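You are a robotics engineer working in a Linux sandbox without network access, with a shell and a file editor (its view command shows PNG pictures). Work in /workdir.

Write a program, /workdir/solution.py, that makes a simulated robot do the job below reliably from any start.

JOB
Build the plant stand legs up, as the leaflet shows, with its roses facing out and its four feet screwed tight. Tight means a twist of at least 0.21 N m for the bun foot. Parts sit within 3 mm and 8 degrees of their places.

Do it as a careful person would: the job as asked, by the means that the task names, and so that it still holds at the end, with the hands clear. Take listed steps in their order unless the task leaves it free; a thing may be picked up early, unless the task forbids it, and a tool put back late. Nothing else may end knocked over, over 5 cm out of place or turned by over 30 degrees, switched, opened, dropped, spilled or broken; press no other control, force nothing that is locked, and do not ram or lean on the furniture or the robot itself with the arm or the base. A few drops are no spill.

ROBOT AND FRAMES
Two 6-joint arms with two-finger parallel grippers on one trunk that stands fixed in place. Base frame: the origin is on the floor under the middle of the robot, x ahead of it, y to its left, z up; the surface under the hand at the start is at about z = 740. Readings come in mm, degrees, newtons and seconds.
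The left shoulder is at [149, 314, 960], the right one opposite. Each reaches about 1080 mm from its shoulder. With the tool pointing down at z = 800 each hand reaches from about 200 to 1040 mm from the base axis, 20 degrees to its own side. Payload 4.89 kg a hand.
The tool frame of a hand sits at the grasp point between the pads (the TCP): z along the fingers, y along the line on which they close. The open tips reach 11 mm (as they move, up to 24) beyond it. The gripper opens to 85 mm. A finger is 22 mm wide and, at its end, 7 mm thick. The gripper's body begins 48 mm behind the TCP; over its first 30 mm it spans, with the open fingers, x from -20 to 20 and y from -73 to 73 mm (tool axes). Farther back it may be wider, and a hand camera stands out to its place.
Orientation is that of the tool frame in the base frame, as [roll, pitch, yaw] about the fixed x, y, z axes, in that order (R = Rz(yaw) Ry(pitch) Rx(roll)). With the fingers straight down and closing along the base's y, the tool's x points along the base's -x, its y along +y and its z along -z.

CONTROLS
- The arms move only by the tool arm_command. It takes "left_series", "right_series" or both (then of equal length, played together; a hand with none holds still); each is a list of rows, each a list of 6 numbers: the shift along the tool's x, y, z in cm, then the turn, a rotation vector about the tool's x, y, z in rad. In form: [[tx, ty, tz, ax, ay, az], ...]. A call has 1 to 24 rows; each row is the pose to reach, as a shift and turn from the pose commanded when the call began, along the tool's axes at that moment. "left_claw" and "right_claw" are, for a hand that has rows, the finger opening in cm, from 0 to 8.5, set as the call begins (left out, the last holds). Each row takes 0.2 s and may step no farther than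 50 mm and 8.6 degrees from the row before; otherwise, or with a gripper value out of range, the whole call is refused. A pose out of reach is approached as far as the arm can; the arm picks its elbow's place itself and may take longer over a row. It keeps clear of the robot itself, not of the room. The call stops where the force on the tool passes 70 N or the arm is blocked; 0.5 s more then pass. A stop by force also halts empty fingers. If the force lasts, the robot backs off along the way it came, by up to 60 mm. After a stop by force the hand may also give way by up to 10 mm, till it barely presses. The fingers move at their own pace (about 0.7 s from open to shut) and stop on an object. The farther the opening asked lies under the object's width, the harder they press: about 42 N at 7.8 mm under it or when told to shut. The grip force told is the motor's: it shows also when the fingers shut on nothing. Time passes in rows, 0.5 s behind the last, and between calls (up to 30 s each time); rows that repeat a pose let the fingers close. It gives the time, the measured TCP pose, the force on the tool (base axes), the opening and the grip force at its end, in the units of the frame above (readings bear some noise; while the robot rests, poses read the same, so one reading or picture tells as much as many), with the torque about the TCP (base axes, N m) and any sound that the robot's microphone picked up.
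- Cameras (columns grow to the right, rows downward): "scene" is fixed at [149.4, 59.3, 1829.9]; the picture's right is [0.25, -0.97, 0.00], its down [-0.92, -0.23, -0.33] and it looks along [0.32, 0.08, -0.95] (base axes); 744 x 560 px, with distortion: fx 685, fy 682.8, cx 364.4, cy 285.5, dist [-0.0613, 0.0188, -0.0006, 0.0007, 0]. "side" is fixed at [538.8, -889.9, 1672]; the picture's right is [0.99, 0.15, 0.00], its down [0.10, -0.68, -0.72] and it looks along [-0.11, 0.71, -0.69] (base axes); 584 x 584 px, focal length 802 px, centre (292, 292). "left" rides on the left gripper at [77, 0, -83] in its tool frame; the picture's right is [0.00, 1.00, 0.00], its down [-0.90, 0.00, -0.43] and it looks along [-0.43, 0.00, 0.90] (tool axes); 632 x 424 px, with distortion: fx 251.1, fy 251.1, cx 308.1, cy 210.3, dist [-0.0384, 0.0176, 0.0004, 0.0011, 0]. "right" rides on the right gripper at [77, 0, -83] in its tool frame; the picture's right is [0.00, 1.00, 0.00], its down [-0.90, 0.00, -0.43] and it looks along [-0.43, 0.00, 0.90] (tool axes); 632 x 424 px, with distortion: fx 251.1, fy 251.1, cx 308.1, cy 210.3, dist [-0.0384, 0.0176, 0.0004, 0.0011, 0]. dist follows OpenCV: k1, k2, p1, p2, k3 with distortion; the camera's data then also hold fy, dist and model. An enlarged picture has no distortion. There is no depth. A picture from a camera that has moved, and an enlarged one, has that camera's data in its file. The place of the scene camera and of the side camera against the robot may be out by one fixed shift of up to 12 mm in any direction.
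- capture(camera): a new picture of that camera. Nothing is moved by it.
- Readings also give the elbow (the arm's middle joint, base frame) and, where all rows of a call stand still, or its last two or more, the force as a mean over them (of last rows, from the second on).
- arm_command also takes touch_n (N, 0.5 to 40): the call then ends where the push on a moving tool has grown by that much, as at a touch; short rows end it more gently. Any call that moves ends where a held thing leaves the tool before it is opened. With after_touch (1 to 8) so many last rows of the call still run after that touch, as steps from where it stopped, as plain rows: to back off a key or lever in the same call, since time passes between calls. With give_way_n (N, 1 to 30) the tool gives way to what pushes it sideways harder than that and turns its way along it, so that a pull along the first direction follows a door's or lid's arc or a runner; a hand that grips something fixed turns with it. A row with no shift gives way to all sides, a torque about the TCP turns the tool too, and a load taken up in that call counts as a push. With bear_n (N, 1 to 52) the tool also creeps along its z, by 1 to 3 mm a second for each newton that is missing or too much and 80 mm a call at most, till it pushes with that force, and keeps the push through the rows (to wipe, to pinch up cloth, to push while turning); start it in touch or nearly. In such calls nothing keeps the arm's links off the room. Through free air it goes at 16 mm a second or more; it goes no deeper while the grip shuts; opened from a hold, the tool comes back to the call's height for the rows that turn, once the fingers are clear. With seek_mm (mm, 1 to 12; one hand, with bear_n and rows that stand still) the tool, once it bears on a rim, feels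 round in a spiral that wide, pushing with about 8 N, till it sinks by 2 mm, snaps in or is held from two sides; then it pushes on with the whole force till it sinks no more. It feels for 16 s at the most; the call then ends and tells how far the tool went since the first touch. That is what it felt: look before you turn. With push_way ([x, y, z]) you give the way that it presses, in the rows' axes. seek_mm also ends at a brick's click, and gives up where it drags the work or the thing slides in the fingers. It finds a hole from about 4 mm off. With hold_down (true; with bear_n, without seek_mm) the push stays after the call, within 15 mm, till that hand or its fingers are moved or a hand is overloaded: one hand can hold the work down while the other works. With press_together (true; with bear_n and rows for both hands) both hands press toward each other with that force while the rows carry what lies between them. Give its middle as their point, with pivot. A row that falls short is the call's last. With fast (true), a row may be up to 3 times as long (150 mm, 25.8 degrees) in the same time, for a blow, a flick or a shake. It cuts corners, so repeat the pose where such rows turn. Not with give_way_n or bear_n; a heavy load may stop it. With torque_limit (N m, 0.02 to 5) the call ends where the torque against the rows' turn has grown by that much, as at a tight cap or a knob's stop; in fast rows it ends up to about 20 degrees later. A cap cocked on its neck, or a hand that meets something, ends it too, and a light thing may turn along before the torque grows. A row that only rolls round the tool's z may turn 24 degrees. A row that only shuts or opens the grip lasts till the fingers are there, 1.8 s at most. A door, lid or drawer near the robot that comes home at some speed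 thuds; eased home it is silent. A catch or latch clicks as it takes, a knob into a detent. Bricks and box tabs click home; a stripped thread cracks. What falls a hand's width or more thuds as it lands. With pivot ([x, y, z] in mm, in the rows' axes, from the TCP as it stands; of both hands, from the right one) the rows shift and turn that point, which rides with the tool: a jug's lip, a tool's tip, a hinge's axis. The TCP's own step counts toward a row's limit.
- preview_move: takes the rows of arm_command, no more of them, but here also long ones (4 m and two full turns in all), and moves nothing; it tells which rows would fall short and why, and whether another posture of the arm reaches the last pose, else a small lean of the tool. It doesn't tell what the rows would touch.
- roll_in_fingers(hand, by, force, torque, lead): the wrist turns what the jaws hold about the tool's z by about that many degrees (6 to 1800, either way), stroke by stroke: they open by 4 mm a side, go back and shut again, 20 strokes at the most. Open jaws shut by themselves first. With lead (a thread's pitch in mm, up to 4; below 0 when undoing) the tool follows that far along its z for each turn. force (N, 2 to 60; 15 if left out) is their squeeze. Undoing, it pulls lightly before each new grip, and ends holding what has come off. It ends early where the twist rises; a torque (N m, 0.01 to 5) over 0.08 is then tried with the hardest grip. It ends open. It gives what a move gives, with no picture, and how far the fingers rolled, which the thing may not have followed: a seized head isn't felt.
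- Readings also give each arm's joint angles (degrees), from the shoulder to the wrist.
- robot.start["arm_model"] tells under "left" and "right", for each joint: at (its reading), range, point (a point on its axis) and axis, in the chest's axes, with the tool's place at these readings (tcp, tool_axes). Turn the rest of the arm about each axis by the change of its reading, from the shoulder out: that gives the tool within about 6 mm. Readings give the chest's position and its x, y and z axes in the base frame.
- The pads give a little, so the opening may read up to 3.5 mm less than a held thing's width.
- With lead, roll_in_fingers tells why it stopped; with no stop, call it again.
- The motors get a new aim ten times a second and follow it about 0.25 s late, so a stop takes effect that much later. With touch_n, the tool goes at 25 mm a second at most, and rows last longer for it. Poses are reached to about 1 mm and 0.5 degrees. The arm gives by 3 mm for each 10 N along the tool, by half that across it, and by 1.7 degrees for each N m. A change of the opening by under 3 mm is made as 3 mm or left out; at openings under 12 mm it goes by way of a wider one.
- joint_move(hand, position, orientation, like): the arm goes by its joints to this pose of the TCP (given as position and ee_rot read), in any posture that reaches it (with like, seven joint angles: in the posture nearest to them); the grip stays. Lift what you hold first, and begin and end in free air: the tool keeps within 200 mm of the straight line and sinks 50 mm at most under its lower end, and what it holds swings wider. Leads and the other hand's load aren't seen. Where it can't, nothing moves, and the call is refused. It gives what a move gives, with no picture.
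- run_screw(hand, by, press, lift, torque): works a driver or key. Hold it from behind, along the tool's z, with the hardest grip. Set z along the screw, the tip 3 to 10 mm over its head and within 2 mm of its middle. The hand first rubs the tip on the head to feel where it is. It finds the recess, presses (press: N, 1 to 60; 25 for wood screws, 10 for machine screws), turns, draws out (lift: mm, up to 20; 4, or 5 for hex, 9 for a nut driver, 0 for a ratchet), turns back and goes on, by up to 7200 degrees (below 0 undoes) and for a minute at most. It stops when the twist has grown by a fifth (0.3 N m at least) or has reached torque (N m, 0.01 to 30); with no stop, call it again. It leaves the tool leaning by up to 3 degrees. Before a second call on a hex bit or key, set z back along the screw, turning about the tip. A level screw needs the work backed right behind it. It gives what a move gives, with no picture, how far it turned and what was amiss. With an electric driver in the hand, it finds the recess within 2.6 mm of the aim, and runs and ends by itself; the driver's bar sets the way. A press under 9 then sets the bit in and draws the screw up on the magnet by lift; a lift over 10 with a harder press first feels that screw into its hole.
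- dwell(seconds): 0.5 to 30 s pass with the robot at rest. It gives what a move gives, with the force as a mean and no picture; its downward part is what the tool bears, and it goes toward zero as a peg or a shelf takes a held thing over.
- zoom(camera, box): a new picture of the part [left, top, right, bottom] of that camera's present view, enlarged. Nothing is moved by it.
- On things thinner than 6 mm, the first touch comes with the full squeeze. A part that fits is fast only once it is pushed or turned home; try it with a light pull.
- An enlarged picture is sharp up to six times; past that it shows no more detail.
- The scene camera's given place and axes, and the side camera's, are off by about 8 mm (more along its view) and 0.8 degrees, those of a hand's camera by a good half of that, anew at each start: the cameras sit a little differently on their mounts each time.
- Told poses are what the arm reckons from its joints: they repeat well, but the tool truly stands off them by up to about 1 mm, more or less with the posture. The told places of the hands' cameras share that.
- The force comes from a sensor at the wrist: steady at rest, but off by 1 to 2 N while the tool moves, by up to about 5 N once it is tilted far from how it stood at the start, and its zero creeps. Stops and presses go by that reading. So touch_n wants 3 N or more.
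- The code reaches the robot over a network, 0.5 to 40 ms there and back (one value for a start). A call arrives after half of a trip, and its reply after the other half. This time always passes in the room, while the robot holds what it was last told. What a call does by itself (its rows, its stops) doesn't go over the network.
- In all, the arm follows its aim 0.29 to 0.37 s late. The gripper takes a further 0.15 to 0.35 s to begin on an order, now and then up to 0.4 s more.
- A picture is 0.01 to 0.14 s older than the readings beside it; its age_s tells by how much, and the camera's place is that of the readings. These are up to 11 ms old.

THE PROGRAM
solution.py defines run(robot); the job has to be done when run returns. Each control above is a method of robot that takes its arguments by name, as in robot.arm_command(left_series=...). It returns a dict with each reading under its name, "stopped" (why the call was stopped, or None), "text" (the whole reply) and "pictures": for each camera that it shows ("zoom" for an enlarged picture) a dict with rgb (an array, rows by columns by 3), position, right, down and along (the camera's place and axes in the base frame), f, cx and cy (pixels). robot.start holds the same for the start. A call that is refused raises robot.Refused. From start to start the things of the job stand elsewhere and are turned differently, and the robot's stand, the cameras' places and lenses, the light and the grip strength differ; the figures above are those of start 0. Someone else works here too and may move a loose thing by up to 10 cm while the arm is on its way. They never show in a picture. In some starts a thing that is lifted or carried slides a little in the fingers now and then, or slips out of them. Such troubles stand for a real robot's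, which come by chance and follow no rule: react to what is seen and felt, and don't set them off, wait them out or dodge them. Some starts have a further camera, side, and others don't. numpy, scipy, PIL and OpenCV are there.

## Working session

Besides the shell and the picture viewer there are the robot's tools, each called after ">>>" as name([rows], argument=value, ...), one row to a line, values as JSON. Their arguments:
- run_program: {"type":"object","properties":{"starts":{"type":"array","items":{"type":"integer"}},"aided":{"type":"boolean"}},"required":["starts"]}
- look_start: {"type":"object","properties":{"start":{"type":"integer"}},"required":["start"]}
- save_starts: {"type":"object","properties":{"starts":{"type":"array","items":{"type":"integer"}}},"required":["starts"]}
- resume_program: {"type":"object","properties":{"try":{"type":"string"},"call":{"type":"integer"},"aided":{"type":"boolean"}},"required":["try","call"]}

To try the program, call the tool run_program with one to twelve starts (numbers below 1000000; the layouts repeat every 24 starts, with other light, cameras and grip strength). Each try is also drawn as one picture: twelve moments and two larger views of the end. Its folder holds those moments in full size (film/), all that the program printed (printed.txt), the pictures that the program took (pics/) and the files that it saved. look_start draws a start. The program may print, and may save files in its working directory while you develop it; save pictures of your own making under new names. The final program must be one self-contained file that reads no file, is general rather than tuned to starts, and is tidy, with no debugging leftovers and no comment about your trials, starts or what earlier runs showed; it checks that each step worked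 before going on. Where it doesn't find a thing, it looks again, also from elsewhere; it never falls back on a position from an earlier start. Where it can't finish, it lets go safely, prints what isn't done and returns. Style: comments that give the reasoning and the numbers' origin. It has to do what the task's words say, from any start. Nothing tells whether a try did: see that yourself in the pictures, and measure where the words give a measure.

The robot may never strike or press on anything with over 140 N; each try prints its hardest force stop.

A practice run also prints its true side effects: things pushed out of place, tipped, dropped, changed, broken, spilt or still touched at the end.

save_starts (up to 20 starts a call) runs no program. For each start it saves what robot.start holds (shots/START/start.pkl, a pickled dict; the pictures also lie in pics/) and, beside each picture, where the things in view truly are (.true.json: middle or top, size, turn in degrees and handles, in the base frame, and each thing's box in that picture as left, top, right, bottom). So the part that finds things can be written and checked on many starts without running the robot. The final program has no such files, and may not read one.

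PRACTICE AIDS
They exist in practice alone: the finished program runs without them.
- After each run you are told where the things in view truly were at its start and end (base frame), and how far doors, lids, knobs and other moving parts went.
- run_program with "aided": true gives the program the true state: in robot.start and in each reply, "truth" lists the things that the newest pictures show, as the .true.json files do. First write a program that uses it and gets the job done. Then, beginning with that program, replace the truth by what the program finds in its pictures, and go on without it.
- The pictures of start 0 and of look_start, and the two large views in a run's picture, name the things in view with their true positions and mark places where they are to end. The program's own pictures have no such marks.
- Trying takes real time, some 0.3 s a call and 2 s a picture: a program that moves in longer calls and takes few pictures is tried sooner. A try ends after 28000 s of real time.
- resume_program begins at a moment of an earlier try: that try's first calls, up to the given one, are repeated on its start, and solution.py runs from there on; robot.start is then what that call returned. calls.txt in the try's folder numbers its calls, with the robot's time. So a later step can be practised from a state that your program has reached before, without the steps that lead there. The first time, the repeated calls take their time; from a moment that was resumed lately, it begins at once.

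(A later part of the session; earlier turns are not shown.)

```bash
cd /workdir; cat src/70_site.py src/75_plan.py
```

```text
# ---------------------------------------------------------------- what is known of the work place

class Load:
    """A part in a hand: its pose in the tool's frame, the hold it was taken with, and the pose it rested in."""

    def __init__(self, part, hold, seated):
        self.part, self.hold, self.seated, self.origin = part, hold, seated, part.pose

    def tool_for(self, pose):
        return pose @ inverse(self.seated)


class Site:
    """The bench and the things on it, as last seen."""

    def __init__(self, bench):
        self.bench, self.things = bench, []
        self.clutter = [(UNKNOWN, bench, 10.0)]
        # Until the scene camera is calibrated, its shift and turn can put the walls this far off.
        self.doubt = 30.0
        # The cells of the bench that the pictures of the last survey showed.
        self.seen = None
        # The Load that each hand carries.
        self.loads = {}
        # Things that were not there when a hand came for them.
        self.refuted = []

    @property
    def stand(self):
        return self.of(TOP)[0]

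    def of(self, kind):
        return [t for t in self.things if t.kind is kind]

    def loose(self, *kinds):
        return [t for t in self.things if t.kind in kinds and t.seat is None and t not in self.carried()]

    def carried(self):
        return [load.part for load in self.loads.values()]

    def built_in(self):
        return [t for t in self.things if t.seat is not None]

    def missing(self):
        return {kind: kind.count - len(self.of(kind)) for kind in (PEGS, RACKS) + PARTS}

    def solids(self, *without):
        """Everything that the arms keep clear of, each with a margin for how well its place is known."""
        solids = [(BENCH, self.bench, 1.0), (WALLS, self.bench, 1.0 + self.doubt), (BEYOND, self.bench, 5.0), (TRUNK, LEVEL, 10.0)]
        for thing in self.things:
            if thing not in without and thing not in self.carried():
                solids.append(thing.solid(1.5 if thing.kind is TOP or thing.seat is not None else 2.5))
        return solids + self.clutter

    def neighbours(self, part):
        return tuple(sorted((t for t in self.loose(*PARTS) if t is not part), key=lambda t: norm(t.middle - part.middle)))

    def on_stand(self, point):
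        return np.abs(apply(inverse(self.stand.pose), point)[:2]).max() < 100

    def screens(self, thing):
        return screens(self.things, thing.middle, thing)

    def move_stand(self, T):
        self.stand.pose = T
        for part in self.built_in():
            part.pose = T @ part.place

    def stands_still(self, view, thing):
        """Whether a view shows a thing where it was last seen; None where it shows too little of it."""
        others = self.screens(thing)
        points = apply(thing.pose, thing.shape.hull)
        if view.pixel(thing.middle) > 1.5 or np.mean(view.clear(points) & in_sight(view.eye, points, others)) < 0.6:
            return None
        return fit([view], thing.shape, thing.pose, spreads([2, 2, 1], [0.3, 0.3, 2]), 3, others)[1] > 0.8 * thing.kind.least

    def take_in(self, view, tumbled):
        """Forget the things that have left their places, and find the missing ones; gives the view laid flat."""
        top = TopView(view, self.bench)
        if not self.of(SHEET):
            self.things.append(find_leaflet(top))
        for thing in self.loose(PEGS, RACKS, *PARTS):
            if self.stands_still(view, thing) is False:
                self.things.remove(thing)
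        for thing in self.things:
            if thing not in self.carried():
                top.blank(thing)
        find_things(top, (PEGS, RACKS), self.things, self.missing())
        find_things(top, PARTS, self.things, self.missing(), tumbled, self.refuted)
        return top

    def free_spots(self, part):
        """Frames on the bare bench with the room round them, the roomiest near the stand first."""
        cells = grid(np.arange(40, BENCH_DEPTH - 40, 15.0), np.arange(-KIT_WIDTH + 40, -40, 15.0)).reshape(-1, 3)
        index = np.int32((cells[:, :2] - TopView.ORIGIN) / TopView.CELL)
        cells = cells[self.seen[index[:, 0], index[:, 1]]]
        points = apply(self.bench, cells) + [0, 0, 4]
        room = np.minimum.reduce([cells[:, 0]] + [shape.distance(apply(inverse(T), points))
                                                  for shape, T, _ in self.solids(part) if shape is not BENCH])
        merit = np.minimum(room, part.shape.radius + 55) - 0.06 * norm(points - self.stand.pose[:3, 3])
        spots = []
        for k in np.argsort(-merit):
            if room[k] > 32 and all(norm(points[k, :2] - T[:2, 3]) > 50 for T in spots):
                spots.append(self.bench @ shift(*cells[k]))
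        return spots

    def has_room(self, part, T):
        """Whether a part at this pose is well on the bench and clear of everything else."""
        points = apply(T, part.kind.skin)
        return apply(inverse(self.bench), points)[:, 0].min() > 15 and all(
            shape.distance(apply(inverse(U), points)).min() > 14 for shape, U, _ in self.solids(part) if shape is not BENCH)


# ---------------------------------------------------------------- choosing how to grip

HOVER = 60.0        # the hand stops this far over a grip; it clears the pegs and every part's top
SIGHT = 45.0        # with a part this far over a rod, the hand's camera sees the tip past it
SPARE = 16.0        # the fingers open this much wider than the part
LEAST_GAP = -2.0    # as a last resort the hand may use up this much of the obstacles' margins
NO_ARM = np.array([[0, 0, -1e4, 0]])


def raised(T, height):
    return shift(z=height) @ T


class Hold:
    """A way to grip a part: the tool's pose in the part's frame, the width between the pads, a cost."""

    def __init__(self, tool, width, cost, spare=SPARE):
        self.tool, self.width, self.cost, self.opening = tool, width, cost, width + spare


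def holds(width, frames, rows):
    """Each row gives x and z of the point between the fingertips, the hand's lean, and the cost."""
    return [Hold(frame @ hand_pose((x, 0, z), 0, lean) @ shift(z=-tip_reach(width)), width, cost)
            for x, z, lean, cost in rows for frame in frames]


def both_ways(*rows):
    return [(sign * x, z, sign * lean, cost) for x, z, lean, cost in rows for sign in (1, -1)]


def turns(step):
    return [turn("z", a) for a in range(0, 360, step)]


# A block goes far down its rod, so the hand leans to let the rod pass between palm and camera, or behind the plug.
# An apron is taken off its middle, which puts the nearer rod's tip in the nook under the camera's stalk.
# A rail is taken beside its notch, the camera over one hole. The steep leans serve for far and fallen parts.
HOLDS = {
    BLOCKS: holds(32, turns(90), [(-4, 24, -20, 0), (-3, 18, 40, 4), (-5, 18, 55, 7), (5, 18, -60, 7), (0, 14, 0, 1),
                                  (-2, 15, 20, 2), (4, 16, -40, 3), (4, 24, -70, 9)] + both_ways((5, 27, 30, 8), (5, 26, 45, 9))),
    APRONS: holds(14, turns(180), [(22, 25, 0, 0), (0, 20, 0, 1), (-22, 20, 0, 2)] + both_ways(
        (-4, 20, 25, 3), (-8, 18, 45, 6), (42, 20, 0, 7), (38, 20, 25, 8), (35, 18, 45, 9), (35, 22, 62, 10))),
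    LEGS: holds(27, [LEVEL], [(0, 57, 0, 0)] + both_ways((-6, 62, 20, 2), (-9, 62, 32, 3), (-12, 62, 45, 4), (-9, 66, 75, 9), *(
        (x, z + dz, lean, cost + abs(dz) / 7) for dz in (0, -20, 20) for x, z, lean, cost in
        ((-4, 58, 45, 5), (-6, 52, 60, 6), (-9, 45, 90, 3), (-6, 40, 120, 5), (-4, 34, 135, 6))))),
    RAILS: holds(20, [LEVEL, RAIL_FLIP], [(28, 2.5, 0, 0), (-28, 2.5, 0, 2)] + both_ways(
        (24, 6.6, 25, 4), (-24, 6.6, 25, 4), (24, 9.8, 45, 8), (-24, 9.8, 45, 8), (55, 2.5, 0, 6), (55, 6.6, 25, 10))),
    FEET: holds(32, [LEVEL], [(0, 3.5, 0, 0)] + both_ways(
        (-2.6, 6, 20, 2), (-3.5, 8.3, 32, 3), (-4.5, 10.3, 45, 4), (-5, 12, 57, 6), (-5, 13, 66, 8), (-9, 13, 90, 4), (-4.5, 16, 135, 6))),
}
# Turns that leave each part as it was.
SAME = {BLOCKS: [LEVEL, shift(z=BLOCK_HEIGHT) @ turn("z", 90) @ FLIPPED], LEGS: turns(12), FEET: turns(12), RAILS: turns(180),
        APRONS: [LEVEL, shift(z=APRON_HEIGHT) @ turn("y", 180)]}


# Where no usual hold fits, the pads may meet a part anywhere between these two points.
SPINES = {BLOCKS: [(0, 0, 12), (0, 0, 29)], APRONS: [(-46, 0, 19.5), (46, 0, 19.5)], LEGS: [(0, 0, 15), (0, 0, 80)],
          RAILS: [(-100, 0, 6), (100, 0, 6)], FEET: [(0, 0, 12), (0, 0, 15)]}


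class Grip:
    """One hand at a part that has a given pose.

    The hand comes in from `away` and leaves the same way; it lets go `early` above that pose.
    """

    def __init__(self, hand, hold, pose, cost, away=HOVER * UP, early=0.0):
        self.hand, self.hold, self.pose, self.cost, self.away, self.early = hand, hold, pose, cost, away, early
        self.tool = pose @ hold.tool

    def way(self):
        """Tool poses from the grip outward."""
        return [shift(*share * self.away) @ self.tool for share in np.linspace(0, 1, int(np.ceil(norm(self.away) / 22)) + 1)]


def free_grip(hand, part, numbers):
    """A grip from five numbers between -1 and 1; the fingers always close level."""
    along, side, lean, deep, across = numbers
    a, b = apply(part.pose, SPINES[part.kind])
    # Something long that lies flat has to be taken across; a block may be taken by its corners.
    side = heading(b - a) + 180 * (side < 0) if norm((b - a)[:2]) > 40 else 200 * side
    tool = hand_pose((a + b + along * (b - a)) / 2, side, 72 * lean)
    width = 2 * round(np.ptp(apply(part.pose, part.shape.hull) @ tool[:3, 1]) / 2)
    # The fingertips reach 4 to 14 mm past that point, and it stays 5 mm inside the pads' edges.
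    tool = tool @ shift(6 * across, 0, 9 + 5 * deep - tip_reach(width))
    cost = abs(across) + 1.5 * (1 - deep) + abs(lean) + 0.02 * norm((b - a)[:2]) * abs(along)
    return Grip(hand, Hold(inverse(part.pose) @ tool, width, cost, 10), part.pose, 0.0, 0 * UP)


class Planner:
    """Chooses hands and grips for the site as it is now; each check is made once."""

    def __init__(self, rig, site):
        self.rig, self.site = rig, site
        self.known = {}

    def _room(self, hand, without):
        return Room(self.rig.arms[hand], self.site.solids(*without), NO_ARM)

    @staticmethod
    def _gaps(room, grip, enough):
        """The gap to each obstacle on the way to a grip, and the joints' least play; None where it is out of reach."""
        Q = []
        for T in grip.way():
            Q.append(room.arm.solve(raised(T, grip.early)))
            if Q[-1] is None:
                return None, 0.0
        Q = np.array(Q)
        gaps = room.gaps(Q[:1], hand_skin(grip.hold.opening), enough)[0]
        if gaps.min() > -5:
            gaps = np.minimum(gaps, room.gaps(Q[:1], hand_skin(grip.hold.width), enough)[0])
            gaps = np.minimum(gaps, room.gaps(Q[1:], hand_skin(grip.hold.opening), enough).min(0)) if len(Q) > 1 else gaps
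        return gaps, np.minimum(Q - room.arm.limits[:, 0], room.arm.limits[:, 1] - Q).min()

    def _best(self, hand, hold, poses, without, rise, early=0.0):
        """The cheapest of these poses for a hand to grip at, coming straight down from that height, or None."""
        room = self._room(hand, without)
        grips = []
        # With the camera toward the shoulder the wrist is in the middle of its range; try those first.
        for pose in sorted(poses, key=lambda T: (T @ hold.tool)[:3, 0] @ unit(T[:3, 3] - room.arm.shoulder)):
            grip = Grip(hand, hold, pose, 0.0, (rise - early) * UP, early)
            tilt = np.degrees(np.arccos(np.clip(-grip.tool[2, 2], -1, 1)))
            gaps, play = self._gaps(room, grip, 8.0) if tilt < 77 and abs(grip.tool[2, 1]) < 0.3 else (None, 0.0)
            if gaps is not None and gaps.min() > 0.5:
                # The arm needs play for corrections; fingertips close over the bench are no fault.
                strain = 0.5 * np.sum(8 - gaps[1:]) + 0.3 * max(15 - play, 0) + 0.005 * abs(room.arm.solve(raised(grip.tool, early))[5])
                grip.cost = strain + 0.03 * tilt + 0.2 * early
                grips.append(grip)
                if strain < 1.5 * len(grips):
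                    break
        return min(grips, key=lambda g: g.cost, default=None)

    def squeeze_in(self, part, *without):
        """Search all ways of pinching a part for the one with most room; gives that room and the grip."""
        def room_at(grip):
            gaps, play = self._gaps(room, grip, 12.0)
            if gaps is None:
                # Lead the search toward poses with the wrist nearer to the shoulder.
                return -100 - 0.1 * norm(apply(grip.tool, [0, 0, -room.arm.tool]) - shoulder), 0.0
            # The part itself and the bench only have to be missed.
            return min(gaps[2:].min(), 12 + 12 * min(gaps[:2].min() - 1, 0)), play

        def fault(numbers):
            grip = free_grip(hand, part, numbers)
            gap, play = room_at(grip)
            return grip.hold.cost - gap - 0.2 * min(play, 12)

        best = (-np.inf, None)
        for hand in sorted(HANDS, key=lambda h: norm(self.rig.arms[h].shoulder - part.middle)):
            room = Room(self.rig.arms[hand], [part.solid(0.0)] + self.site.solids(part, *without), NO_ARM)
            shoulder = room.arm.shoulder
            if best[0] > 6 or norm(shoulder - part.middle) > room.arm.reach:
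                break
            numbers = differential_evolution(fault, [(-1, 1)] * 5, strategy="randtobest1bin", popsize=30, maxiter=40, tol=0,
                                             recombination=0.9, polish=False, seed=int(self.rig.reading["time"])).x
            grip = free_grip(hand, part, numbers)
            # The way in is the freest of straight down and eight slanting ones, judged by its outer end too.
            ways = [Grip(hand, grip.hold, part.pose, 0.0, apply(turn("z", a), [r, 0, 55]))
                    for r, a in [(0, 0)] + [(45, a) for a in range(0, 360, 45)]]
            grip = max(ways, key=lambda g: room_at(g)[0] + 0.3 * room.gap_along(g.way()[-1:], hand_skin(g.hold.opening), 20.0))
            best = max(best, (room_at(grip)[0], grip), key=lambda b: b[0])
        return best

    def _once(self, key, work):
            self.known[key] = work()

    def on_bench(self, hand, hold, part, pose, *without):
        """A grip on a part that rests at this pose, or None."""
        rise = HOVER
        if self.site.on_stand(apply(pose, part.shape.middle)):
            rise = max(HOVER, self.site.stand.pose[2, 3] + ROD_TIP + 20 - seat_height(part.kind, pose))
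        return self._once((hand, hold, part, pose.tobytes(), without), lambda: self._best(
            hand, hold, [pose @ S for S in SAME[part.kind]], (part, *without), rise))

    def on_stand(self, hand, hold, kind, seat):
        """A grip with which a part goes to this seat, or None."""
        def work():
            pose = self.site.stand.pose @ seat
            poses, rise = [pose @ S for S in SAME[kind] if S[2, 2] > 0], ROD_TIP + SIGHT - seat_height(kind, seat)
            if kind is FEET and hold.tool[2, 2] > -0.999:
                # A foot is screwed on by the wrist, so the hand has to be on its axis.
                return None
            grips = (self._best(hand, hold, poses, (), rise, early) for early in ((0, 7, 14, 21) if kind in (BLOCKS, APRONS) else (0,)))
            return min(itertools.islice(filter(None, grips), 2), key=lambda g: g.cost, default=None)
        return self._once((hand, hold, seat.tobytes()), work)

    def finishes(self, hand, hold, kind, seats):
        grips = [(self.on_stand(hand, hold, kind, seat), seat) for seat in seats]
        return min((g for g in grips if g[0]), key=lambda g: g[0].cost, default=None)

    def direct(self, parts, seats, busy):
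        """The cheapest way from the bench straight to a seat: (part, pick, put, seat), or None."""
        best, least = None, np.inf
        for hold, hand in itertools.product(sorted(HOLDS[parts[0].kind], key=lambda h: h.cost), HANDS):
            cost = hold.cost + 3 * (hand != busy)
            for part in parts:
                pick = cost < least and self.on_bench(hand, hold, part, part.pose)
                put = pick and cost + pick.cost < least and self.finishes(hand, hold, part.kind, seats)
                if put and cost + pick.cost + put[0].cost < least:
                    best, least = (part, pick, *put), cost + pick.cost + put[0].cost
        return best

    def picks(self, part, *without):
        grips = [self.on_bench(hand, hold, part, part.pose, *without) for hold in HOLDS[part.kind] for hand in HANDS]
        return sorted(filter(None, grips), key=lambda g: g.cost + g.hold.cost)

    def resting_places(self, part, tilts):
        """Poses in which a part can be set down on the bare bench, the better places first."""
        for spot, tilt in itertools.product(self.site.free_spots(part)[:14], tilts):
            round_here = part.kind in (LEGS, FEET) and abs(tilt[2, 2]) > 0.9
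            for yaw in [LEVEL] if round_here else turns(30):
                if self.site.has_room(part, spot @ yaw @ tilt):
                    yield spot @ yaw @ tilt

    def set_down(self, part, picks, tilts, useful):
        """A way to a place on the bench at which `useful` gives a cost: (part, pick, put, None), or None."""
        best, least, found = None, np.inf, 0
        for pose in self.resting_places(part, tilts):
            for pick in picks[:6]:
                put = self.on_bench(pick.hand, pick.hold, part, pose)
                if put:
                    cost = pick.hold.cost + pick.cost + put.cost + useful(pose)
                    found += cost < np.inf
                    if cost < least:
                        best, least = (part, pick, put, None), cost
                    break
            if found >= 8:
                break
        return best

    def regrip(self, part, seats):
        """A move after which the part can go straight to a seat; else one that leaves it nearer to upright."""
        kind, picks = part.kind, self.picks(part)
        if not picks:
            return None
        ends = [(hold.cost + put[0].cost, hand, hold) for hold in HOLDS[kind] for hand in HANDS
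                for put in [self.finishes(hand, hold, kind, seats)] if put]
        ends.sort(key=lambda end: end[0])

        def finishing(pose):
            return next((cost + grip.cost for cost, hand, hold in ends
                         for grip in [self.on_bench(hand, hold, part, pose)] if grip), np.inf)

        upright, as_it_is = kind.resting(seats[0]), kind.resting(part.pose)
        lying = [tilts[0] for tilts, _ in kind.rests if abs(tilts[0][2, 2]) < 0.5 and part.pose[2, 2] < -0.5]
        for tilts in ([upright], [as_it_is], lying):
            plan = self.set_down(part, picks, tilts, finishing)
            if plan:
                return plan
        return self.set_down(part, picks, lying, lambda pose: 0.0)

    def fetch(self, part, keep_from=(), depth=2):
        """A move that brings a part out into the open, or that first takes away a neighbour in the way of that."""
        picks, neighbours = self.picks(part), self.site.neighbours(part)
        if not picks:
            gap, pick = self.squeeze_in(part)
            wider, freer = self.squeeze_in(part, *neighbours) if gap < 6 and depth else (gap, pick)
            for other in neighbours if wider > max(gap + 2, LEAST_GAP) else ():
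                in_the_way = self._gaps(Room(self.rig.arms[freer.hand], [other.solid(2.5)], NO_ARM), freer, 12.0)[0][0] < min(wider, 6)
                plan = in_the_way and self.fetch(other, (part, *keep_from), depth - 1)
                if plan:
                    return plan
            picks = [pick] if gap > LEAST_GAP else []

        def openness(pose):
            # In the open the plainest hold works, and the part is well away from where it was in the way.
            if any(norm(pose[:3, 3] - other.middle) < 180 for other in (part, *keep_from)):
                return np.inf
            return min((grip.cost for hand in HANDS for grip in [self.on_bench(hand, HOLDS[part.kind][0], part, pose)] if grip), default=20.0)

        return picks and self.set_down(part, picks, [part.kind.resting(part.pose)], openness)

    def fetch_early(self):
        """A move for a part that no usual hold would reach any more past the finished stand, or None."""
        later = copy.copy(self.site)
        later.clutter = self.site.clutter + [(kind.shape, later.stand.pose @ seat, 1.5) for kind, seats, _ in STEPS for seat in seats]
        planner = Planner(self.rig, later)
        cut_off = (part for part in later.loose(*PARTS) if not any(
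            planner.on_bench(hand, hold, part, part.pose, *later.neighbours(part)) for hold in HOLDS[part.kind] for hand in HANDS))
        return next(filter(None, map(self.fetch, cut_off)), None)

    def next_move(self, parts, seats, busy):
        def plans():
            yield not self.site.built_in() and self.fetch_early()
            yield self.direct(parts, seats, busy)
            yield from (self.regrip(part, seats) for part in parts)
            yield from map(self.fetch, parts)
        return next(filter(None, plans()), None)


# ---------------------------------------------------------------- the leaflet's steps
# Seats are poses in the top's frame.

def seat_height(kind, seat):
    return apply(seat, kind.shape.hull)[:, 2].min()


def at_corners(z):
    return [turn("z", a) @ shift(-ROD_PITCH, -ROD_PITCH, z) for a in (0, 90, 180, 270)]


RAIL_SEAT = BOARD + BLOCK_HEIGHT + LEG_HEIGHT
# Each step gives the kind of part, the seats that it may take, and how many go on.
STEPS = [
    (BLOCKS, at_corners(BOARD), 4),
    (APRONS, [turn("z", a) @ shift(0, -ROD_PITCH, BOARD) for a in (0, 90, 180, 270)], 4),
    (LEGS, at_corners(BOARD + BLOCK_HEIGHT), 4),
    (RAILS, [turn("z", a) @ shift(z=RAIL_SEAT) for a in (45, 135)], 1),
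    (RAILS, [turn("z", a) @ shift(z=RAIL_SEAT) @ RAIL_FLIP for a in (45, 135)], 1),
    (FEET, at_corners(RAIL_SEAT + RAIL_HEIGHT), 4),
]
```

```bash
cd /workdir; cat src/80_crew.py src/85_work.py
```

```text
# ---------------------------------------------------------------- getting about and looking

def other_hand(hand):
    return HANDS[hand == "left"]


class Crew:
    """Moves the two arms round the site and keeps the picture of it up to date."""

    def __init__(self, robot):
        self.rig = Rig(robot)
        self.site = Site(find_bench(self.rig.lenses["scene"]))
        eye, arms = self.rig.lenses["scene"].eye, self.rig.arms
        self.rests = {hand: rest_poses(arms[hand], arms[other_hand(hand)], self.site.bench, eye) for hand in HANDS}
        self.parked = {hand: False for hand in HANDS}

    def _room(self, hand, other_arm):
        return Room(self.rig.arms[hand], self.site.solids(), other_arm)

    def _skin(self, hand, opening):
        skin = hand_skin(round(max(opening or 0, self.rig.opening(hand)) / 4) * 4)
        if hand in self.site.loads:
            # Leave room for the part to slide down in the fingers on the way.
            load = self.site.loads[hand]
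            points = apply(load.seated, load.part.kind.skin)
            skin = np.vstack([skin, points, points - 15 * self.rig.pose(hand)[2, :3]])
        return skin

    def look(self, camera, T=None, bounds=None, border=8.0):
        """A new picture: the whole view, or enlarged round a box at pose T."""
        for hand, load in self.site.loads.items():
            load.part.pose = self.rig.pose(hand) @ load.seated
        return self.rig.look(camera, None if T is None else apply(T, corners(bounds + [[-border], [border]])))

    def park(self, hand, keep_off=NO_ARM):
        """Take an arm to its best resting pose that is clear of these balls."""
        room, skin = self._room(hand, self.rig.balls(other_hand(hand))), self._skin(hand, None)
        arm = self.rig.arms[hand]
        free = ((T, q) for T, q in self.rests[hand]
                if ball_gap(arm.place(q)[1][:, 6:], keep_off)[0] > 40 and room.gaps(q[None], skin).min() >= 12)
        free = list(itertools.islice(free, 12))
        for thorough, (T, q) in itertools.chain(((False, rest) for rest in free), ((True, rest) for rest in free[:2])):
            way = room.route(self.rig.joints(hand), q, skin, thorough)
            if way:
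                if apart(T, self.rig.pose(hand))[0] > 5:
                    self.rig.follow(hand, way, T)
                self.parked[hand] = True
                return
        raise Trouble(f"the {hand} arm finds no way to a resting pose")

    def travel(self, hand, goal, opening=None, below=0.0):
        """Take a hand to a pose; the other arm makes way, also for a descent by `below` from there."""
        other, arm, skin = other_hand(hand), self.rig.arms[hand], self._skin(hand, opening)
        if not self.parked[other]:
            self.park(other)
        q, lowest = arm.solve(goal), arm.solve(raised(goal, -below))
        way = q is not None and self._room(hand, NO_ARM).route(self.rig.joints(hand), q, skin)
        if not way:
            raise Trouble(f"the {hand} arm finds no way")
        marks = way + [lowest] * (lowest is not None)
        swept = arm.place(np.vstack([np.linspace(a, b, 7) for a, b in zip(marks, marks[1:])]))[1][:, 6:].reshape(-1, 4)
        if ball_gap(self.rig.balls(other)[None], swept)[0] < 30:
            self.park(other, swept)
        self.parked[hand] = False
        self.rig.follow(hand, way, goal, opening)

    def viewpoints(self, hand, point, distances, leans):
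        """Tool poses, free and in reach, from which the hand's camera looks at a point."""
        room, skin = self._room(hand, NO_ARM), hand_skin(85)
        poses = []
        for distance, lean, side in itertools.product(distances, leans, range(0, 360, 30)):
            T = hand_pose((0, 0, 0), side, lean)
            T = shift(*point - apply(T @ self.rig.seats[hand], [0, 0, distance])) @ T
            q = room.arm.solve(T)
            if q is not None and abs(q[5]) < 130 and room.gaps(q[None], skin).min() > 15:
                poses.append(T)
        return poses

    def _views_of_stand(self, hand):
        """Up to four pictures of the stand from sides as different as the arm can manage."""
        middle = self.site.stand.pose[:3, 3] + [0, 0, 60]
        poses = self.viewpoints(hand, middle, (330,), (-15, 0, 20))
        if len(poses) < 6:
            poses += self.viewpoints(hand, middle, (330, 420, 520), (10, 30))
        chosen = sorted(poses, key=lambda T: apart(T, self.rig.pose(hand))[1])[:1]
        while len(chosen) < min(4, len(poses)):
            chosen.append(max(poses, key=lambda T: min(apart(T, U)[1] + apart(T, U)[0] / 20 for U in chosen)))
        views = []
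        for T in sorted(chosen, key=lambda T: self.rig.arms[hand].solve(T)[5]):
            self.travel(hand, T, 85)
            views.append(self.look(hand, self.site.stand.pose, STAND.bounds, 35))
        return views

    def calibrate(self):
        """Find the top, and with it how the three cameras truly sit."""
        rig, site = self.rig, self.site
        for hand in HANDS[::-1]:
            self.park(hand)
        whole = rig.look("scene")
        site.bench = find_bench(whole)
        site.clutter = [(UNKNOWN, site.bench, 10.0)]
        site.things = [find_top(whole, site.bench)]
        if site.stand.support < TOP.least:
            raise Trouble("the stand's top is not to be seen")
        views = [self.look("scene", site.stand.pose, STAND.bounds, 20)]
        views += [view for hand in HANDS for view in self._views_of_stand(hand)]
        height = TABLE_HEIGHT
        # The second round starts from the first one's mounts, and so takes in views that were fitted amiss.
        for reaches, least in (((32, 10, 4), 0.7), ((6,), 0.55)):
            seen = {}
            for view in views:
                T, view.slack = site.stand.pose, np.eye(4)
                for reach in reaches:
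                    T, support = fit([view], STAND, T, spreads([15, 15, 8 if view is views[0] else 4], [0.5, 0.5, 1.5]), reach)
                if support > least:
                    seen[view] = T
            by_hand = [T for view, T in seen.items() if view.camera in HANDS]
            if len(by_hand) < 2:
                raise Trouble("the hands' cameras don't find the stand's top")
            # Start from one common pose of the top; what a view disagrees by goes over into its camera's mount.
            things = [[STAND, shift(*np.mean(by_hand, 0)[:2, 3], height) @ turn("z", heading(by_hand[0][:3, 0]))]]
            for view, T in seen.items():
                view.slack = inverse(view.pose) @ things[0][1] @ inverse(T) @ view.pose
            doubts = {view.camera: spreads([4 if view.camera in HANDS else 12] * 3, [0.6] * 3) for view in seen}
            height = adjust_mounts(list(seen), things, rig.mounts, doubts, height)
            site.stand.pose = things[0][1]
        bench = raised(find_bench(whole), height - TABLE_HEIGHT)
        site.bench = fit([whole], BENCH, bench, lying_freedom(3, 0.3), 4, frame=bench @ shift(300, -400))[0]
        site.doubt = 0.0

    def find_stand_again(self, view):
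        """Follow the stand if it has been moved."""
        site = self.site
        before = site.stand.pose
        for start in (lambda: before, lambda: find_top(view, site.bench).pose):
            T = start()
            yaw = heading(before[:3, 0])
            site.move_stand(shift(*T[:2, 3], before[2, 3]) @ turn("z", yaw + wrap(heading(T[:3, 0]) - yaw, 90)))
            T, support = fit([view], STAND, site.stand.pose, lying_freedom(5, 3), 8, site.screens(site.stand))
            if support > TOP.least:
                site.move_stand(T)
                return
        site.move_stand(before)

    def survey(self, tumbled):
        """Look over the bench from above, and with the hands' cameras where something is still missing."""
        site = self.site
        for hand in HANDS:
            self.park(hand)
        view = self.rig.mosaic(np.vstack([kit_area(site.bench), kit_area(site.bench, z=100)]))
        self.find_stand_again(view)
        top = site.take_in(view, tumbled)
        site.seen, site.clutter = top.seen, find_clutter(top)
        if any(site.missing()[kind] for kind in PARTS):
            self.search()

    def search(self):
        """Look for missing parts with the hands' cameras, first where the scene camera doesn't see."""
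        site, clutter = self.site, self.site.clutter
        cells = grid(np.array([130.0, 300.0, 470.0]), np.arange(-880.0, 0, 190)).reshape(-1, 3)
        unseen = cv2.blur(np.float32(~site.seen), (130, 130))[tuple(np.int32((cells[:, :2] - TopView.ORIGIN) / TopView.CELL).T)]
        points = apply(site.bench, cells[np.argsort(-np.round(unseen, 1), kind="stable")])
        # A missing part may stand anywhere, so keep over the height of a leg.
        site.clutter = clutter + [(Shape(hidden=[box(0, BENCH_DEPTH, -KIT_WIDTH, 0, 0, LEG_HEIGHT + 10)]), site.bench, 5.0)]
        try:
            for point in [site.stand.pose[:3, 3], *points]:
                if not any(site.missing()[kind] for kind in PARTS):
                    break
                options = [(hand, T) for hand in HANDS for T in self.viewpoints(hand, point, (340, 430), (-15, 5, 25))]
                if options:
                    hand, T = min(options, key=lambda o: norm((o[1] @ self.rig.seats[o[0]])[:2, 3] - point[:2])
                                  + 60 * self.parked[o[0]] + 0.3 * apart(o[1], self.rig.pose(o[0]))[1])
                    self.travel(hand, T)
                    site.seen |= site.take_in(self.look(hand), True).seen
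        finally:
            site.clutter = clutter


# ---------------------------------------------------------------- picking up and putting down

class Handler(Crew):
    """Grips parts, keeps track of how they sit in the fingers, and lets them go."""

    def move(self, hand, goal, stride=25.0, **options):
        stopped = self.rig.glide(hand, goal, stride, **options)
        if stopped:
            raise Trouble(f"the {hand} hand stopped: {stopped}")

    def line_up(self, hand, goal):
        """Come down to a pose more exactly than one move does; gives the aim's offset, or None after a touch."""
        offset = np.eye(4)
        for attempt in range(4):
            if attempt:
                # The joints stick by up to a millimetre, so a small correction needs a fresh run-up.
                self.move(hand, raised(goal, 7) @ offset)
            if self.rig.glide(hand, goal @ offset, 5.0, touch_n=6):
                return None
            miss = inverse(self.rig.pose(hand)) @ goal
            sideways = norm((goal[:3, 3] - self.rig.pose(hand)[:3, 3])[:2])
            if sideways + apart(LEVEL, miss)[1] < 0.4:
                break
            offset = offset @ blend(LEVEL, miss, 0.8)
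        return offset

    def pick(self, part, grip):
        """Look at a part from close by, grip it and lift it; gives False if the grip has to be planned anew."""
        rig, site, hand, hold = self.rig, self.site, grip.hand, grip.hold
        self.travel(hand, raised(grip.tool, HOVER), hold.width + SPARE, HOVER)
        view = self.look(hand, part.pose, part.shape.bounds, 22)
        seen = examine(view, part.kind, part.pose, spreads([3, 3, 0.3], [0.2, 0.2, 3]), 6, site.screens(part))
        if seen.support < part.kind.least:
            site.things.remove(part)
            site.refuted.append(part)
            raise Trouble(f"the {part.kind.name} is no longer where it was")
        before, part.pose = part.pose, seen.pose
        if norm(apply(before, part.shape.middle) - part.middle) > 5 or apart(before, part.pose)[1] > 8:
            return False
        tool = part.pose @ inverse(before) @ grip.tool
        self.move(hand, raised(tool, HOVER))
        self.move(hand, tool, 5.0, touch_n=7)
        # The fingers draw the part into their middle and square with their pads.
        miss = inverse(rig.pose(hand)) @ tool
        opening = rig.grip(hand, 0)
        if abs(opening + 1 - hold.width) > 5:
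            rig.grip(hand, hold.width + SPARE)
            raise Trouble(f"the fingers shut to {opening:.0f} mm on the {part.kind.name}")
        site.loads[hand] = Load(part, hold, shift(miss[0, 3], 0, miss[2, 3]) @ inverse(hold.tool))
        self.move(hand, raised(tool, 24), 8.0)
        self.move(hand, raised(tool, HOVER), 18.0)
        return True

    def _look_at_held(self, hand, bounds, border):
        view = self.look(hand, self.rig.pose(hand) @ self.site.loads[hand].seated, bounds, border)
        view.cover_fingers(self.rig.opening(hand), 0.3)
        return view

    def sight_held(self, hand, closely=False):
        """Check how the part sits in the fingers; gives how far it has slid and tipped since the last look."""
        load, tool = self.site.loads[hand], self.rig.pose(hand)
        part, shape, before = load.part, load.part.shape, tool @ load.seated
        views = [self._look_at_held(hand, shape.bounds, 14)]
        others = self.site.screens(part)
        proof, T = find_held(views[0], shape, before, others)
        if proof < 0.45:
            raise Trouble(f"the {part.kind.name} is not to be seen between the fingers")
        if closely:
            T = refit_held(views, shape, T, others, 1.0, 1.0, 2.5)[1]
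            load.seated = inverse(tool) @ T
            # A long part fills the picture, so its two ends get enlarged ones of their own.
            for end in (0, 1) if part.kind in (APRONS, RAILS) else ():
                bounds = shape.bounds.copy()
                bounds[1 - end, 0] = 0.8 * bounds[end, 0]
                if views[0].clear(apply(T, corners(bounds))).any():
                    views.append(self._look_at_held(hand, bounds, 3))
            T = refit_held(views[1:] or views, shape, T, others, 1.0, 1.0, 1.5)[1]
        part.pose, load.seated = T, inverse(tool) @ T
        return norm(part.middle - apply(before, shape.middle)), apart(before, T)[1]

    def let_go(self, hand):
        load = self.site.loads.pop(hand)
        load.part.pose = self.rig.pose(hand) @ load.seated
        self.rig.grip(hand, load.hold.width + SPARE)

    def set_down(self, part, grip):
        """Put the held part on the bench."""
        hand, load = grip.hand, self.site.loads[grip.hand]
        self.travel(hand, load.tool_for(raised(grip.pose, HOVER)), below=HOVER)
        self.sight_held(hand)
        tool = load.tool_for(grip.pose)
        self.move(hand, raised(tool, HOVER))
        if not self.rig.glide(hand, raised(tool, 6), 5.0, touch_n=7):
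            self.rig.glide(hand, raised(tool, -2), 1.0, touch_n=4)
        self.let_go(hand)
        part.pose = grip.pose
        self.move(hand, raised(self.rig.aim[hand], HOVER), 18.0)
```

```bash
cd /workdir; cat src/90_build.py; cat /tmp/p2.py; cat /tmp/d3.py; cat dev/dry.py
```

```text
# ---------------------------------------------------------------- putting the stand together

class Builder(Handler):
    """Takes the parts from the bench to their seats."""

    def sight_stand(self, hand):
        """Follow small shifts of the stand, if enough of its top shows."""
        site = self.site
        view, others = self.look(hand), site.screens(site.stand)
        T, support = fit([view], STAND, site.stand.pose, lying_freedom(2, 0.7), 4, others)
        if support > 0.6 and len(Edges(view, STAND, T, 1.2, others).points) > 60:
            site.move_stand(T)

    def sight_built(self, hand, part, freedom, reach):
        """Measure where a part sits on the stand; gives whether it was found."""
        site = self.site
        view = self.look(hand, part.pose, part.shape.bounds)
        T, support = fit([view], part.shape, part.pose, freedom, reach, site.screens(part))
        if support > part.kind.least:
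            part.pose, part.place = T, inverse(site.stand.pose) @ T
        return support > part.kind.least

    def sight_tips(self, hand, rods):
        """The stand's pose as the tips of these rods show it."""
        site = self.site
        views, others = [], site.screens(site.stand)
        for rod in rods:
            T = site.stand.pose @ shift(*rod[:2], ROD_TIP)
            if self.rig.lens(hand).shows(T[:3, 3], 12):
                views.append(self.look(hand, T, box(-3, 3, -3, 3, -14, 0)))
        freedom = spreads([2, 2, 0.1], [0.02, 0.02, 0.5 * (len(views) > 1)])
        T, support = fit(views, TIPS, site.stand.pose, freedom, 4, others) if views else (None, 0.0)
        if support < 0.5:
            raise Trouble("the stand is no longer where it was")
        return T

    def blocks_at(self, seat):
        """The two blocks that take an apron at this seat."""
        ends = apply(seat, [[-ROD_PITCH, 0, 0], [ROD_PITCH, 0, 0]])
        return [min(self.site.of(BLOCKS), key=lambda b: norm(b.seat[:3, 3] - end)) for end in ends]

    def sight_seat(self, hand, kind, seat):
        """The pose that a part takes at a seat, measured on the very rods or slots that it goes onto."""
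        if kind is not APRONS:
            # A rail's far rod is behind the fingers; the two other rods tell where it must be.
            return self.sight_tips(hand, [T[:3, 3] for T in (at_corners(0) if kind is RAILS else [seat])]) @ seat
        blocks = self.blocks_at(seat)
        if not all([self.sight_built(hand, block, spreads([1, 1, 0.2], [0.1, 0.1, 4]), 3) for block in blocks]):
            raise Trouble("a corner block is no longer where it was")
        # The tongues reach into the slots from 16 to 12 mm off the rods.
        ends = [apply(block.pose, slot) for block, slot in zip(blocks, ([14, 0, 0], [0, 14, 0]))]
        T = self.site.stand.pose @ seat
        twist = heading(ends[1] - ends[0]) - heading(T[:3, 0])
        return shift(*np.mean(ends, 0)[:2], T[2, 3]) @ turn("z", twist) @ shift(*-T[:3, 3]) @ T

    def take_aim(self, hand, seat, spin, high):
        """Measure the held part and its seat from the same place, so that the camera's errors cancel."""
        site, load = self.site, self.site.loads[hand]
        hover = load.tool_for(raised(site.stand.pose @ seat @ spin, high))
        # From right above, the part hides what it goes onto; stand a little to one side, toward the middle if possible.
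        aside = sorted((hover @ shift(y=y) for y in (-40, 40)), key=lambda T: norm(T[:2, 3] - site.stand.pose[:2, 3]))
        room, skin = self._room(hand, NO_ARM), self._skin(hand, None)
        self.travel(hand, next((T for T in aside if room.gap_along([T], skin) > 0), hover), below=high)
        self.sight_held(hand, closely=True)
        self.sight_stand(hand)
        return self.sight_seat(hand, load.part.kind, seat) @ spin

    def release_height(self, hand, pose, high):
        """How far above its seat a part has to be let go, as it now sits in the fingers, for the hand to stay clear."""
        load = self.site.loads[hand]
        room, tool = self._room(hand, NO_ARM), load.tool_for(pose)
        for early in np.arange(0, 22, 3.5) if load.part.kind in (BLOCKS, APRONS) else (0,):
            way = [raised(tool, h) for h in np.linspace(early, high, 9)]
            if min(room.gap_along(way, hand_skin(load.hold.width + spare)) for spare in (0, SPARE)) > (1.5 if 0 < early < 14 else -1):
                return early
        raise Trouble(f"the {load.part.kind.name} sits too badly in the fingers")

    def start_on(self, hand, pose, mouth, feel):
        """Bring a part down past the rods' tips or the slots' rims; gives whether it went in."""
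        rig, load = self.rig, self.site.loads[hand]
        tool, kind = load.tool_for(pose), load.part.kind
        self.move(hand, raised(tool, rig.pose(hand)[2, 3] - tool[2, 3]))
        if kind is APRONS and rig.glide(hand, raised(tool, mouth + 35), 20.0):
            return False
        offset = self.line_up(hand, raised(tool, mouth + 5))
        if offset is None:
            return False
        stopped = rig.glide(hand, raised(tool, mouth - 8) @ offset, 1.5, touch_n=5)
        left = rig.pose(hand)[2, 3] - tool[2, 3] - mouth
        print("   mouth", feel, bool(stopped), round(left, 1), rig.force(hand), 100 * np.array(rig.reading[hand + "_torque"]))
        if left > -4 and feel:
            reply = rig.call("arm_command", **{hand + "_series": [[0] * 6] * 2}, bear_n=12, seek_mm=3,
                             push_way=(-rig.pose(hand)[2, :3]).tolist())
            rig.aim[hand] = rig.pose(hand)
            left = rig.pose(hand)[2, 3] - tool[2, 3] - mouth
            print("   seek", round(left, 1), [l for l in reply["text"].split("\n") if "since" in l])
        # A long part that catches at its far end tips in the fingers before the force tells.
        return kind is FEET or left < -4 and (kind is not RAILS or self.sight_held(hand)[1] < 2)

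    def put_on(self, part, grip, seat):
        """Thread the held part onto its rods, or into its slots, and let it down to its seat."""
        rig, site, hand, kind = self.rig, self.site, grip.hand, part.kind
        spin = inverse(site.stand.pose @ seat) @ grip.pose
        high = ROD_TIP + SIGHT - seat_height(kind, seat)
        mouth = BLOCK_HEIGHT if kind is APRONS else high - SIGHT
        for attempt in range(4):
            pose = self.take_aim(hand, seat, spin, high)
            early = self.release_height(hand, pose, high)
            if self.start_on(hand, pose, mouth, attempt > 0 and kind is not APRONS):
                break
            self.move(hand, raised(rig.aim[hand], pose[2, 3] + high - (rig.pose(hand) @ site.loads[hand].seated)[2, 3]), 18.0)
        else:
            raise Trouble(f"the {kind.name} doesn't go on")
        if kind is not FEET:
            self.lower(hand, pose, early)
        else:
            load = site.loads[hand]
            def st(tag): print("   ", tag, (inverse(pose)@rig.pose(hand)@load.seated)[:3,3],rig.force(hand),100*np.array(rig.reading[hand+'_torque']),rig.opening(hand),rig.joints(hand)[5])
            st("mouth")
            rig.glide(hand, raised(rig.aim[hand], -8), 1.5, touch_n=4)
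            st("touch")
            for _ in range(6):
                r = rig.call("roll_in_fingers", hand=hand, by=1800, force=20, torque=0.3, lead=1.0)
                rig.aim[hand] = rig.pose(hand)
                st('roll'); print(repr(r['stopped']),[k for k,v in r.items() if k not in rig.robot.start and k not in ('text','stopped')]); print('\n'.join(l for l in r['text'].split('\n') if not l.startswith(('left_','right_','chest'))))
                if r["stopped"]:
                    break
        self.let_go(hand)
        part.seat = part.place = seat
        site.move_stand(site.stand.pose)
        self.move(hand, raised(rig.aim[hand], high - early - 30), 18.0)
        self.sight_stand(hand)
        self.sight_built(hand, part, spreads([1, 1, 4], [0.2, 0.2, 4]), 10)

    def lower(self, hand, pose, early):
        """Let a part that has been started slide down till it is seated, or `early` short of that."""
        rig, load = self.rig, self.site.loads[hand]

        def left():
            return (rig.pose(hand) @ load.seated)[2, 3] - pose[2, 3] - early

        for nudge in ring_marks(0, 0, 3, 1.0, 1, 7)[[0, 3, 6, 2, 5, 1, 4, 0], :3]:
            stopped = left() > 6 and rig.glide(hand, raised(rig.aim[hand], 4 - left()), 5.0, touch_n=14)
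            stopped = stopped or rig.glide(hand, raised(rig.aim[hand], -left() - 2 * (early == 0)), 1.5, touch_n=6)
            print("   down", bool(stopped), round(left(), 1), rig.force(hand))
            if left() > 3 and load.part.kind is not APRONS:
                self.sight_held(hand)
            if left() < 3:
                return
            # A tip or an edge has caught inside; ease off and come down a little to one side.
            self.move(hand, shift(*nudge) @ rig.aim[hand])
        raise Trouble(f"the {load.part.kind.name} sticks above its seat")

    def recover(self):
        """Lift the hands clear, look over the bench anew, and put down what is still held."""
        rig, site = self.rig, self.site
        for hand in HANDS:
            if hand in site.loads and rig.grip(hand, 0) < site.loads[hand].hold.width - 7:
                site.things.remove(site.loads.pop(hand).part)
            if not self.parked[hand]:
                lowest = apply(rig.pose(hand), self._skin(hand, None))[:, 2].min()
                near = norm(rig.pose(hand)[:2, 3] - site.stand.pose[:2, 3]) < 170
                rise = site.bench[2, 3] + (ROD_TIP + 25 if near else HOVER) - lowest
                if rise > 0:
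                    rig.glide(hand, raised(rig.pose(hand), rise), 12.0)
        self.survey(True)
        for hand, load in list(site.loads.items()):
            part = load.part
            plan = Planner(rig, site).set_down(part, [Grip(hand, load.hold, part.pose, 0.0)], [part.kind.resting(load.origin)], lambda pose: 0.0)
            if not plan:
                raise Trouble(f"there is no room to put the {part.kind.name} down")
            self.set_down(part, plan[2])

    def advance(self, kind, seats):
        """Make one move toward filling one of these seats."""
        site = self.site
        if not site.loose(kind):
            raise Trouble(f"a {kind.name} is not to be found")
        busy = next((hand for hand in HANDS if not self.parked[hand]), None)
        plan = Planner(self.rig, site).next_move(site.loose(kind), seats, busy)
        if not plan:
            raise Trouble(f"no hand can get at a {kind.name}")
        part, pick, put, seat = plan
        if self.pick(part, pick):
            if seat is None:
                self.set_down(part, put)
            else:
                self.put_on(part, put, seat)

    def next_step(self):
        """The first of the leaflet's steps that isn't finished: its kind of part and its free seats."""
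        for kind, seats, count in STEPS:
            taken = [part.seat for part in self.site.built_in() if part.kind is kind]
            if sum(any(T is seat for seat in seats) for T in taken) < count:
                # The second rail goes across the first.
                return kind, [seat for seat in seats if not any(T[:3, 0] @ seat[:3, 0] > 0.9 for T in taken)]
        return None

    def build(self):
        troubles, upset = 0, False
        while step := self.next_step():
            try:
                if upset:
                    self.recover()
                upset = False
                self.advance(*step)
            except Trouble as trouble:
                print(trouble)
                troubles, upset = troubles + 1, True
                if troubles > 5:
                    raise
        for hand in HANDS:
            self.park(hand)


def run(robot):
    try:
        builder = Builder(robot)
        builder.calibrate()
        builder.survey(False)
        builder.build()
    except Trouble as trouble:
        print("Not done:", trouble)
import sys; sys.path.insert(0,'/tmp')
from d3 import *
def go(s):
    rig,site=site_for(s); p=min(site.things,key=lambda t:norm(apply(inverse(site.bench),t.middle)[:2]-CASES[s])); r=f'{s} {p.kind.name}'
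    for seed in range(3):
        rig.reading['time']=seed; P=Planner(rig,site); t=time.time(); gap,g=P.squeeze_in(p,*site.neighbours(p))
        r+=' | %.1f c%.1f t%d e%d %s %.0fs'%(gap,g.hold.cost,tilt(g.tool),(lambda q:-1 if q is None else q[2])(rig.arms[g.hand].solve(g.tool)),g.away.round().astype(int)[:2],time.time()-t)
    return r
if __name__=='__main__':
    import multiprocessing as mp
    with mp.Pool(2) as P:
        for l in P.imap(go,CASES): print(l,flush=True)
import sys; sys.path.insert(0,'/workdir/dev'); sys.argv=sys.argv[:1]
from dry import *
def nm(shape): return next((n for n,v in globals().items() if v is shape),'?')
CASES={0:(421,-154),7:(443,-67),9:(462,-57),10:(486,-165),11:(340,-18),13:(437,-115),14:(466,-159),15:(445,-146),17:(427,-69),23:(466,-169)}
def case(s):
    rig,site=site_for(s); p=min(site.things,key=lambda t:norm(apply(inverse(site.bench),t.middle)[:2]-CASES[s]))
    for t in site.loose(*PARTS):
        if t is not p: site.things.remove(t)
    return rig,site,p
def search(s):
    rig,site,p=case(s); sol=site.solids(p); names=[nm(x[0]) for x in sol]+['self','other']; out=[]
    W={BLOCKS:32,FEET:32,LEGS:27}[p.kind]
    for hand in HANDS:
        arm=rig.arms[hand]; arm.limits[2,0]=7; arm.limits[4]=(15,165); room=Room(arm,sol,NO_ARM)
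        yaws=[heading(p.pose[:3,0])+a+d for a in range(0,360,90) for d in (0,)] if p.kind is BLOCKS else range(0,360,6)
        for yaw,lean in itertools.product(yaws,range(-75,76,5)):
            x=-(2 if p.kind is BLOCKS else 5)*np.sin(np.radians(lean)); z={BLOCKS:22,LEGS:66}.get(p.kind,3.5+9.5*abs(np.sin(np.radians(lean))))
            tool=shift(*p.pose[:3,3])@turn('z',yaw)@hand_pose((x,0,z),0,lean)@shift(z=-tip_reach(W))
            Q=[arm.solve(raised(tool,h)) for h in (0,30,60)]
            if any(q is None for q in Q): continue
            g=room.gaps(np.array(Q),hand_skin(W+12),20).min(0); g[0]+=4
            gl=room.gaps(np.array(Q),np.zeros((2,3))-[0,0,60],20).min(0)
            out.append((g[1:].min() if g[0]>4 else -50,hand,'lean',lean,'az',round(wrap(heading(-tool[:3,2])-heading(site.bench[:3,0]))),Q[0].round().astype(int),[(names[k],round(g[k]),'L' if gl[k]<=g[k]+.1 else '') for k in 1+np.argsort(g[1:])[:2]]))
    sh=site.of(SHEET)[0]
    r=f'{s} {p.kind.name} leaflet corner {apply(inverse(site.bench)@sh.pose,[-210,0,0]).round()[:2]} shoulder {min((apply(inverse(site.bench),a.base*a.mirror).round()[:2] for a in rig.arms.values()),key=lambda b:norm(b-CASES[s]))} part {CASES[s]} n>0: {sum(o[0]>0 for o in out)}\n'
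    for o in sorted(out,key=lambda o:-o[0])[:2]: r+='    %.0f '%o[0]+' '.join(map(str,o[1:]))+'\n'
    return r
if __name__=='__main__':
    import multiprocessing as mp
    with mp.Pool(2) as P:
        for l in P.imap(search,CASES): print(l,end='',flush=True)
"""dry.py [layouts]  plans the whole job offline"""
import sys; sys.path.insert(0,'/workdir/dev'); sys.path.insert(0,'/tmp')
from lib import *
def site_for(s):
    f=f'/workdir/sites/{s}.pkl'
    if not os.path.exists(f):
        runs=[d for p in ('022','021','016') for d in glob.glob(f'/workdir/runs/{p}_start{s}')]
        if runs: b=state(runs[0].split('/')[-1]+'/'); rig,site=b.rig,b.site
        else:
            rig,v,m=load_mosaic(s); b=find_bench(v); st=find_top(m,b)
            tr=[t for t in truth(s) if t['name']=='stand top'][0]
            y=heading(st.pose[:3,0]); y+=wrap(tr['yaw']-y,90)
            T=shift(*tr['centre'][:2],740)@turn('z',y); rig.mounts['scene']=inverse(m.told)@T@inverse(st.pose)@m.pose; st.pose=T
            b=find_bench(v); b=fit([v],BENCH,b,lying_freedom(3,.3),4,frame=b@shift(300,-400))[0]
            site=Site(b); site.things=[st]; site.doubt=0
            top=site.take_in(m,False); site.clutter=find_clutter(top); site.seen=top.seen
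        os.makedirs('/workdir/sites',exist_ok=True)
        pickle.dump(dict(bench=site.bench,seen=site.seen,mounts=rig.mounts,clutter=[(c[0].boxes,c[1],c[2]) for c in site.clutter],things=[(t.kind.name,t.pose,None,t.support) for t in site.things],reading={k:v for k,v in rig.reading.items() if k not in('pictures',)}),open(f,'wb'))
    d=pickle.load(open(f,'rb')); rig=rig_for(s,d['reading']); rig.mounts.update(d['mounts'])
    site=Site(d['bench']); site.doubt=0; site.seen=d['seen']; site.clutter=[(Shape(hidden=b),T,m) for b,T,m in d['clutter']]
    K={k.name:k for k in (TOP,PEGS,RACKS,SHEET)+PARTS}
    site.things=[Thing(K[n],T,sup) for n,T,_,sup in d['things']]
    return rig,site
def tilt(T): return round(np.degrees(np.arccos(np.clip(-T[2,2],-1,1)))*np.sign(T[2,0]+1e-9))
def dry(rig,site,verbose=False):
    busy='left'; out=[]; t0=time.time(); fails=[]
    for kind,seats,n in STEPS:
        seats=[x for x in seats if not any(t.kind is kind and abs(t.seat[:3,0]@x[:3,0])>.9 and kind is RAILS for t in site.built_in())]
        tries=0
        while n and tries<12:
            tries+=1; t=time.time()
            if not site.loose(kind): out.append('NONE '+kind.name); break
            plan=Planner(rig,site).next_move(site.loose(kind),seats,busy)
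            if not plan:
                p=site.loose(kind)[0]; out.append('FAIL %s %s'%(kind.name,apply(inverse(site.bench),p.middle).round()[:2])); fails.append((p,p.pose,[(t,t.pose) for t in site.things]))
                part,seat=p,seats[0]; part.pose=site.stand.pose@seat
            else:
                part,pick,put,seat=plan; busy=pick.hand
                if verbose or seat is None and (pick.hold not in HOLDS[part.kind] or part.kind is not FEET) or pick.cost+pick.hold.cost>9 or time.time()-t>3: out.append("%s%s%s%d(%.0f,%.0f%s)%s"%("T"*(pick.hold not in HOLDS[part.kind])+"*"*(seat is None),part.kind.name.split()[-1][0].upper(),busy[0],tilt(pick.tool),pick.cost,put.cost,'e%d'%put.early if put.early else '', ' %.0fs'%(time.time()-t) if time.time()-t>3 else ''))
                part.pose=put.pose
            if seat is not None:
                part.seat=part.place=seat; seats=[x for x in seats if x is not seat]; n-=1
        if n and tries>=12: out.append('LOOP '+kind.name)
    return ' '.join(out)+' T=%.0f'%(time.time()-t0),fails
def one(s):
    rig,site=site_for(s); m={k.name:n for k,n in site.missing().items() if n}
    return f'{s} {m or ""} {dry(rig,site)[0]}'
if __name__=='__main__':
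    import multiprocessing as mp
    with mp.Pool(2) as p:
        for l in p.imap(one,[int(a) for a in sys.argv[1:]] or range(24)): print(l,flush=True)
```

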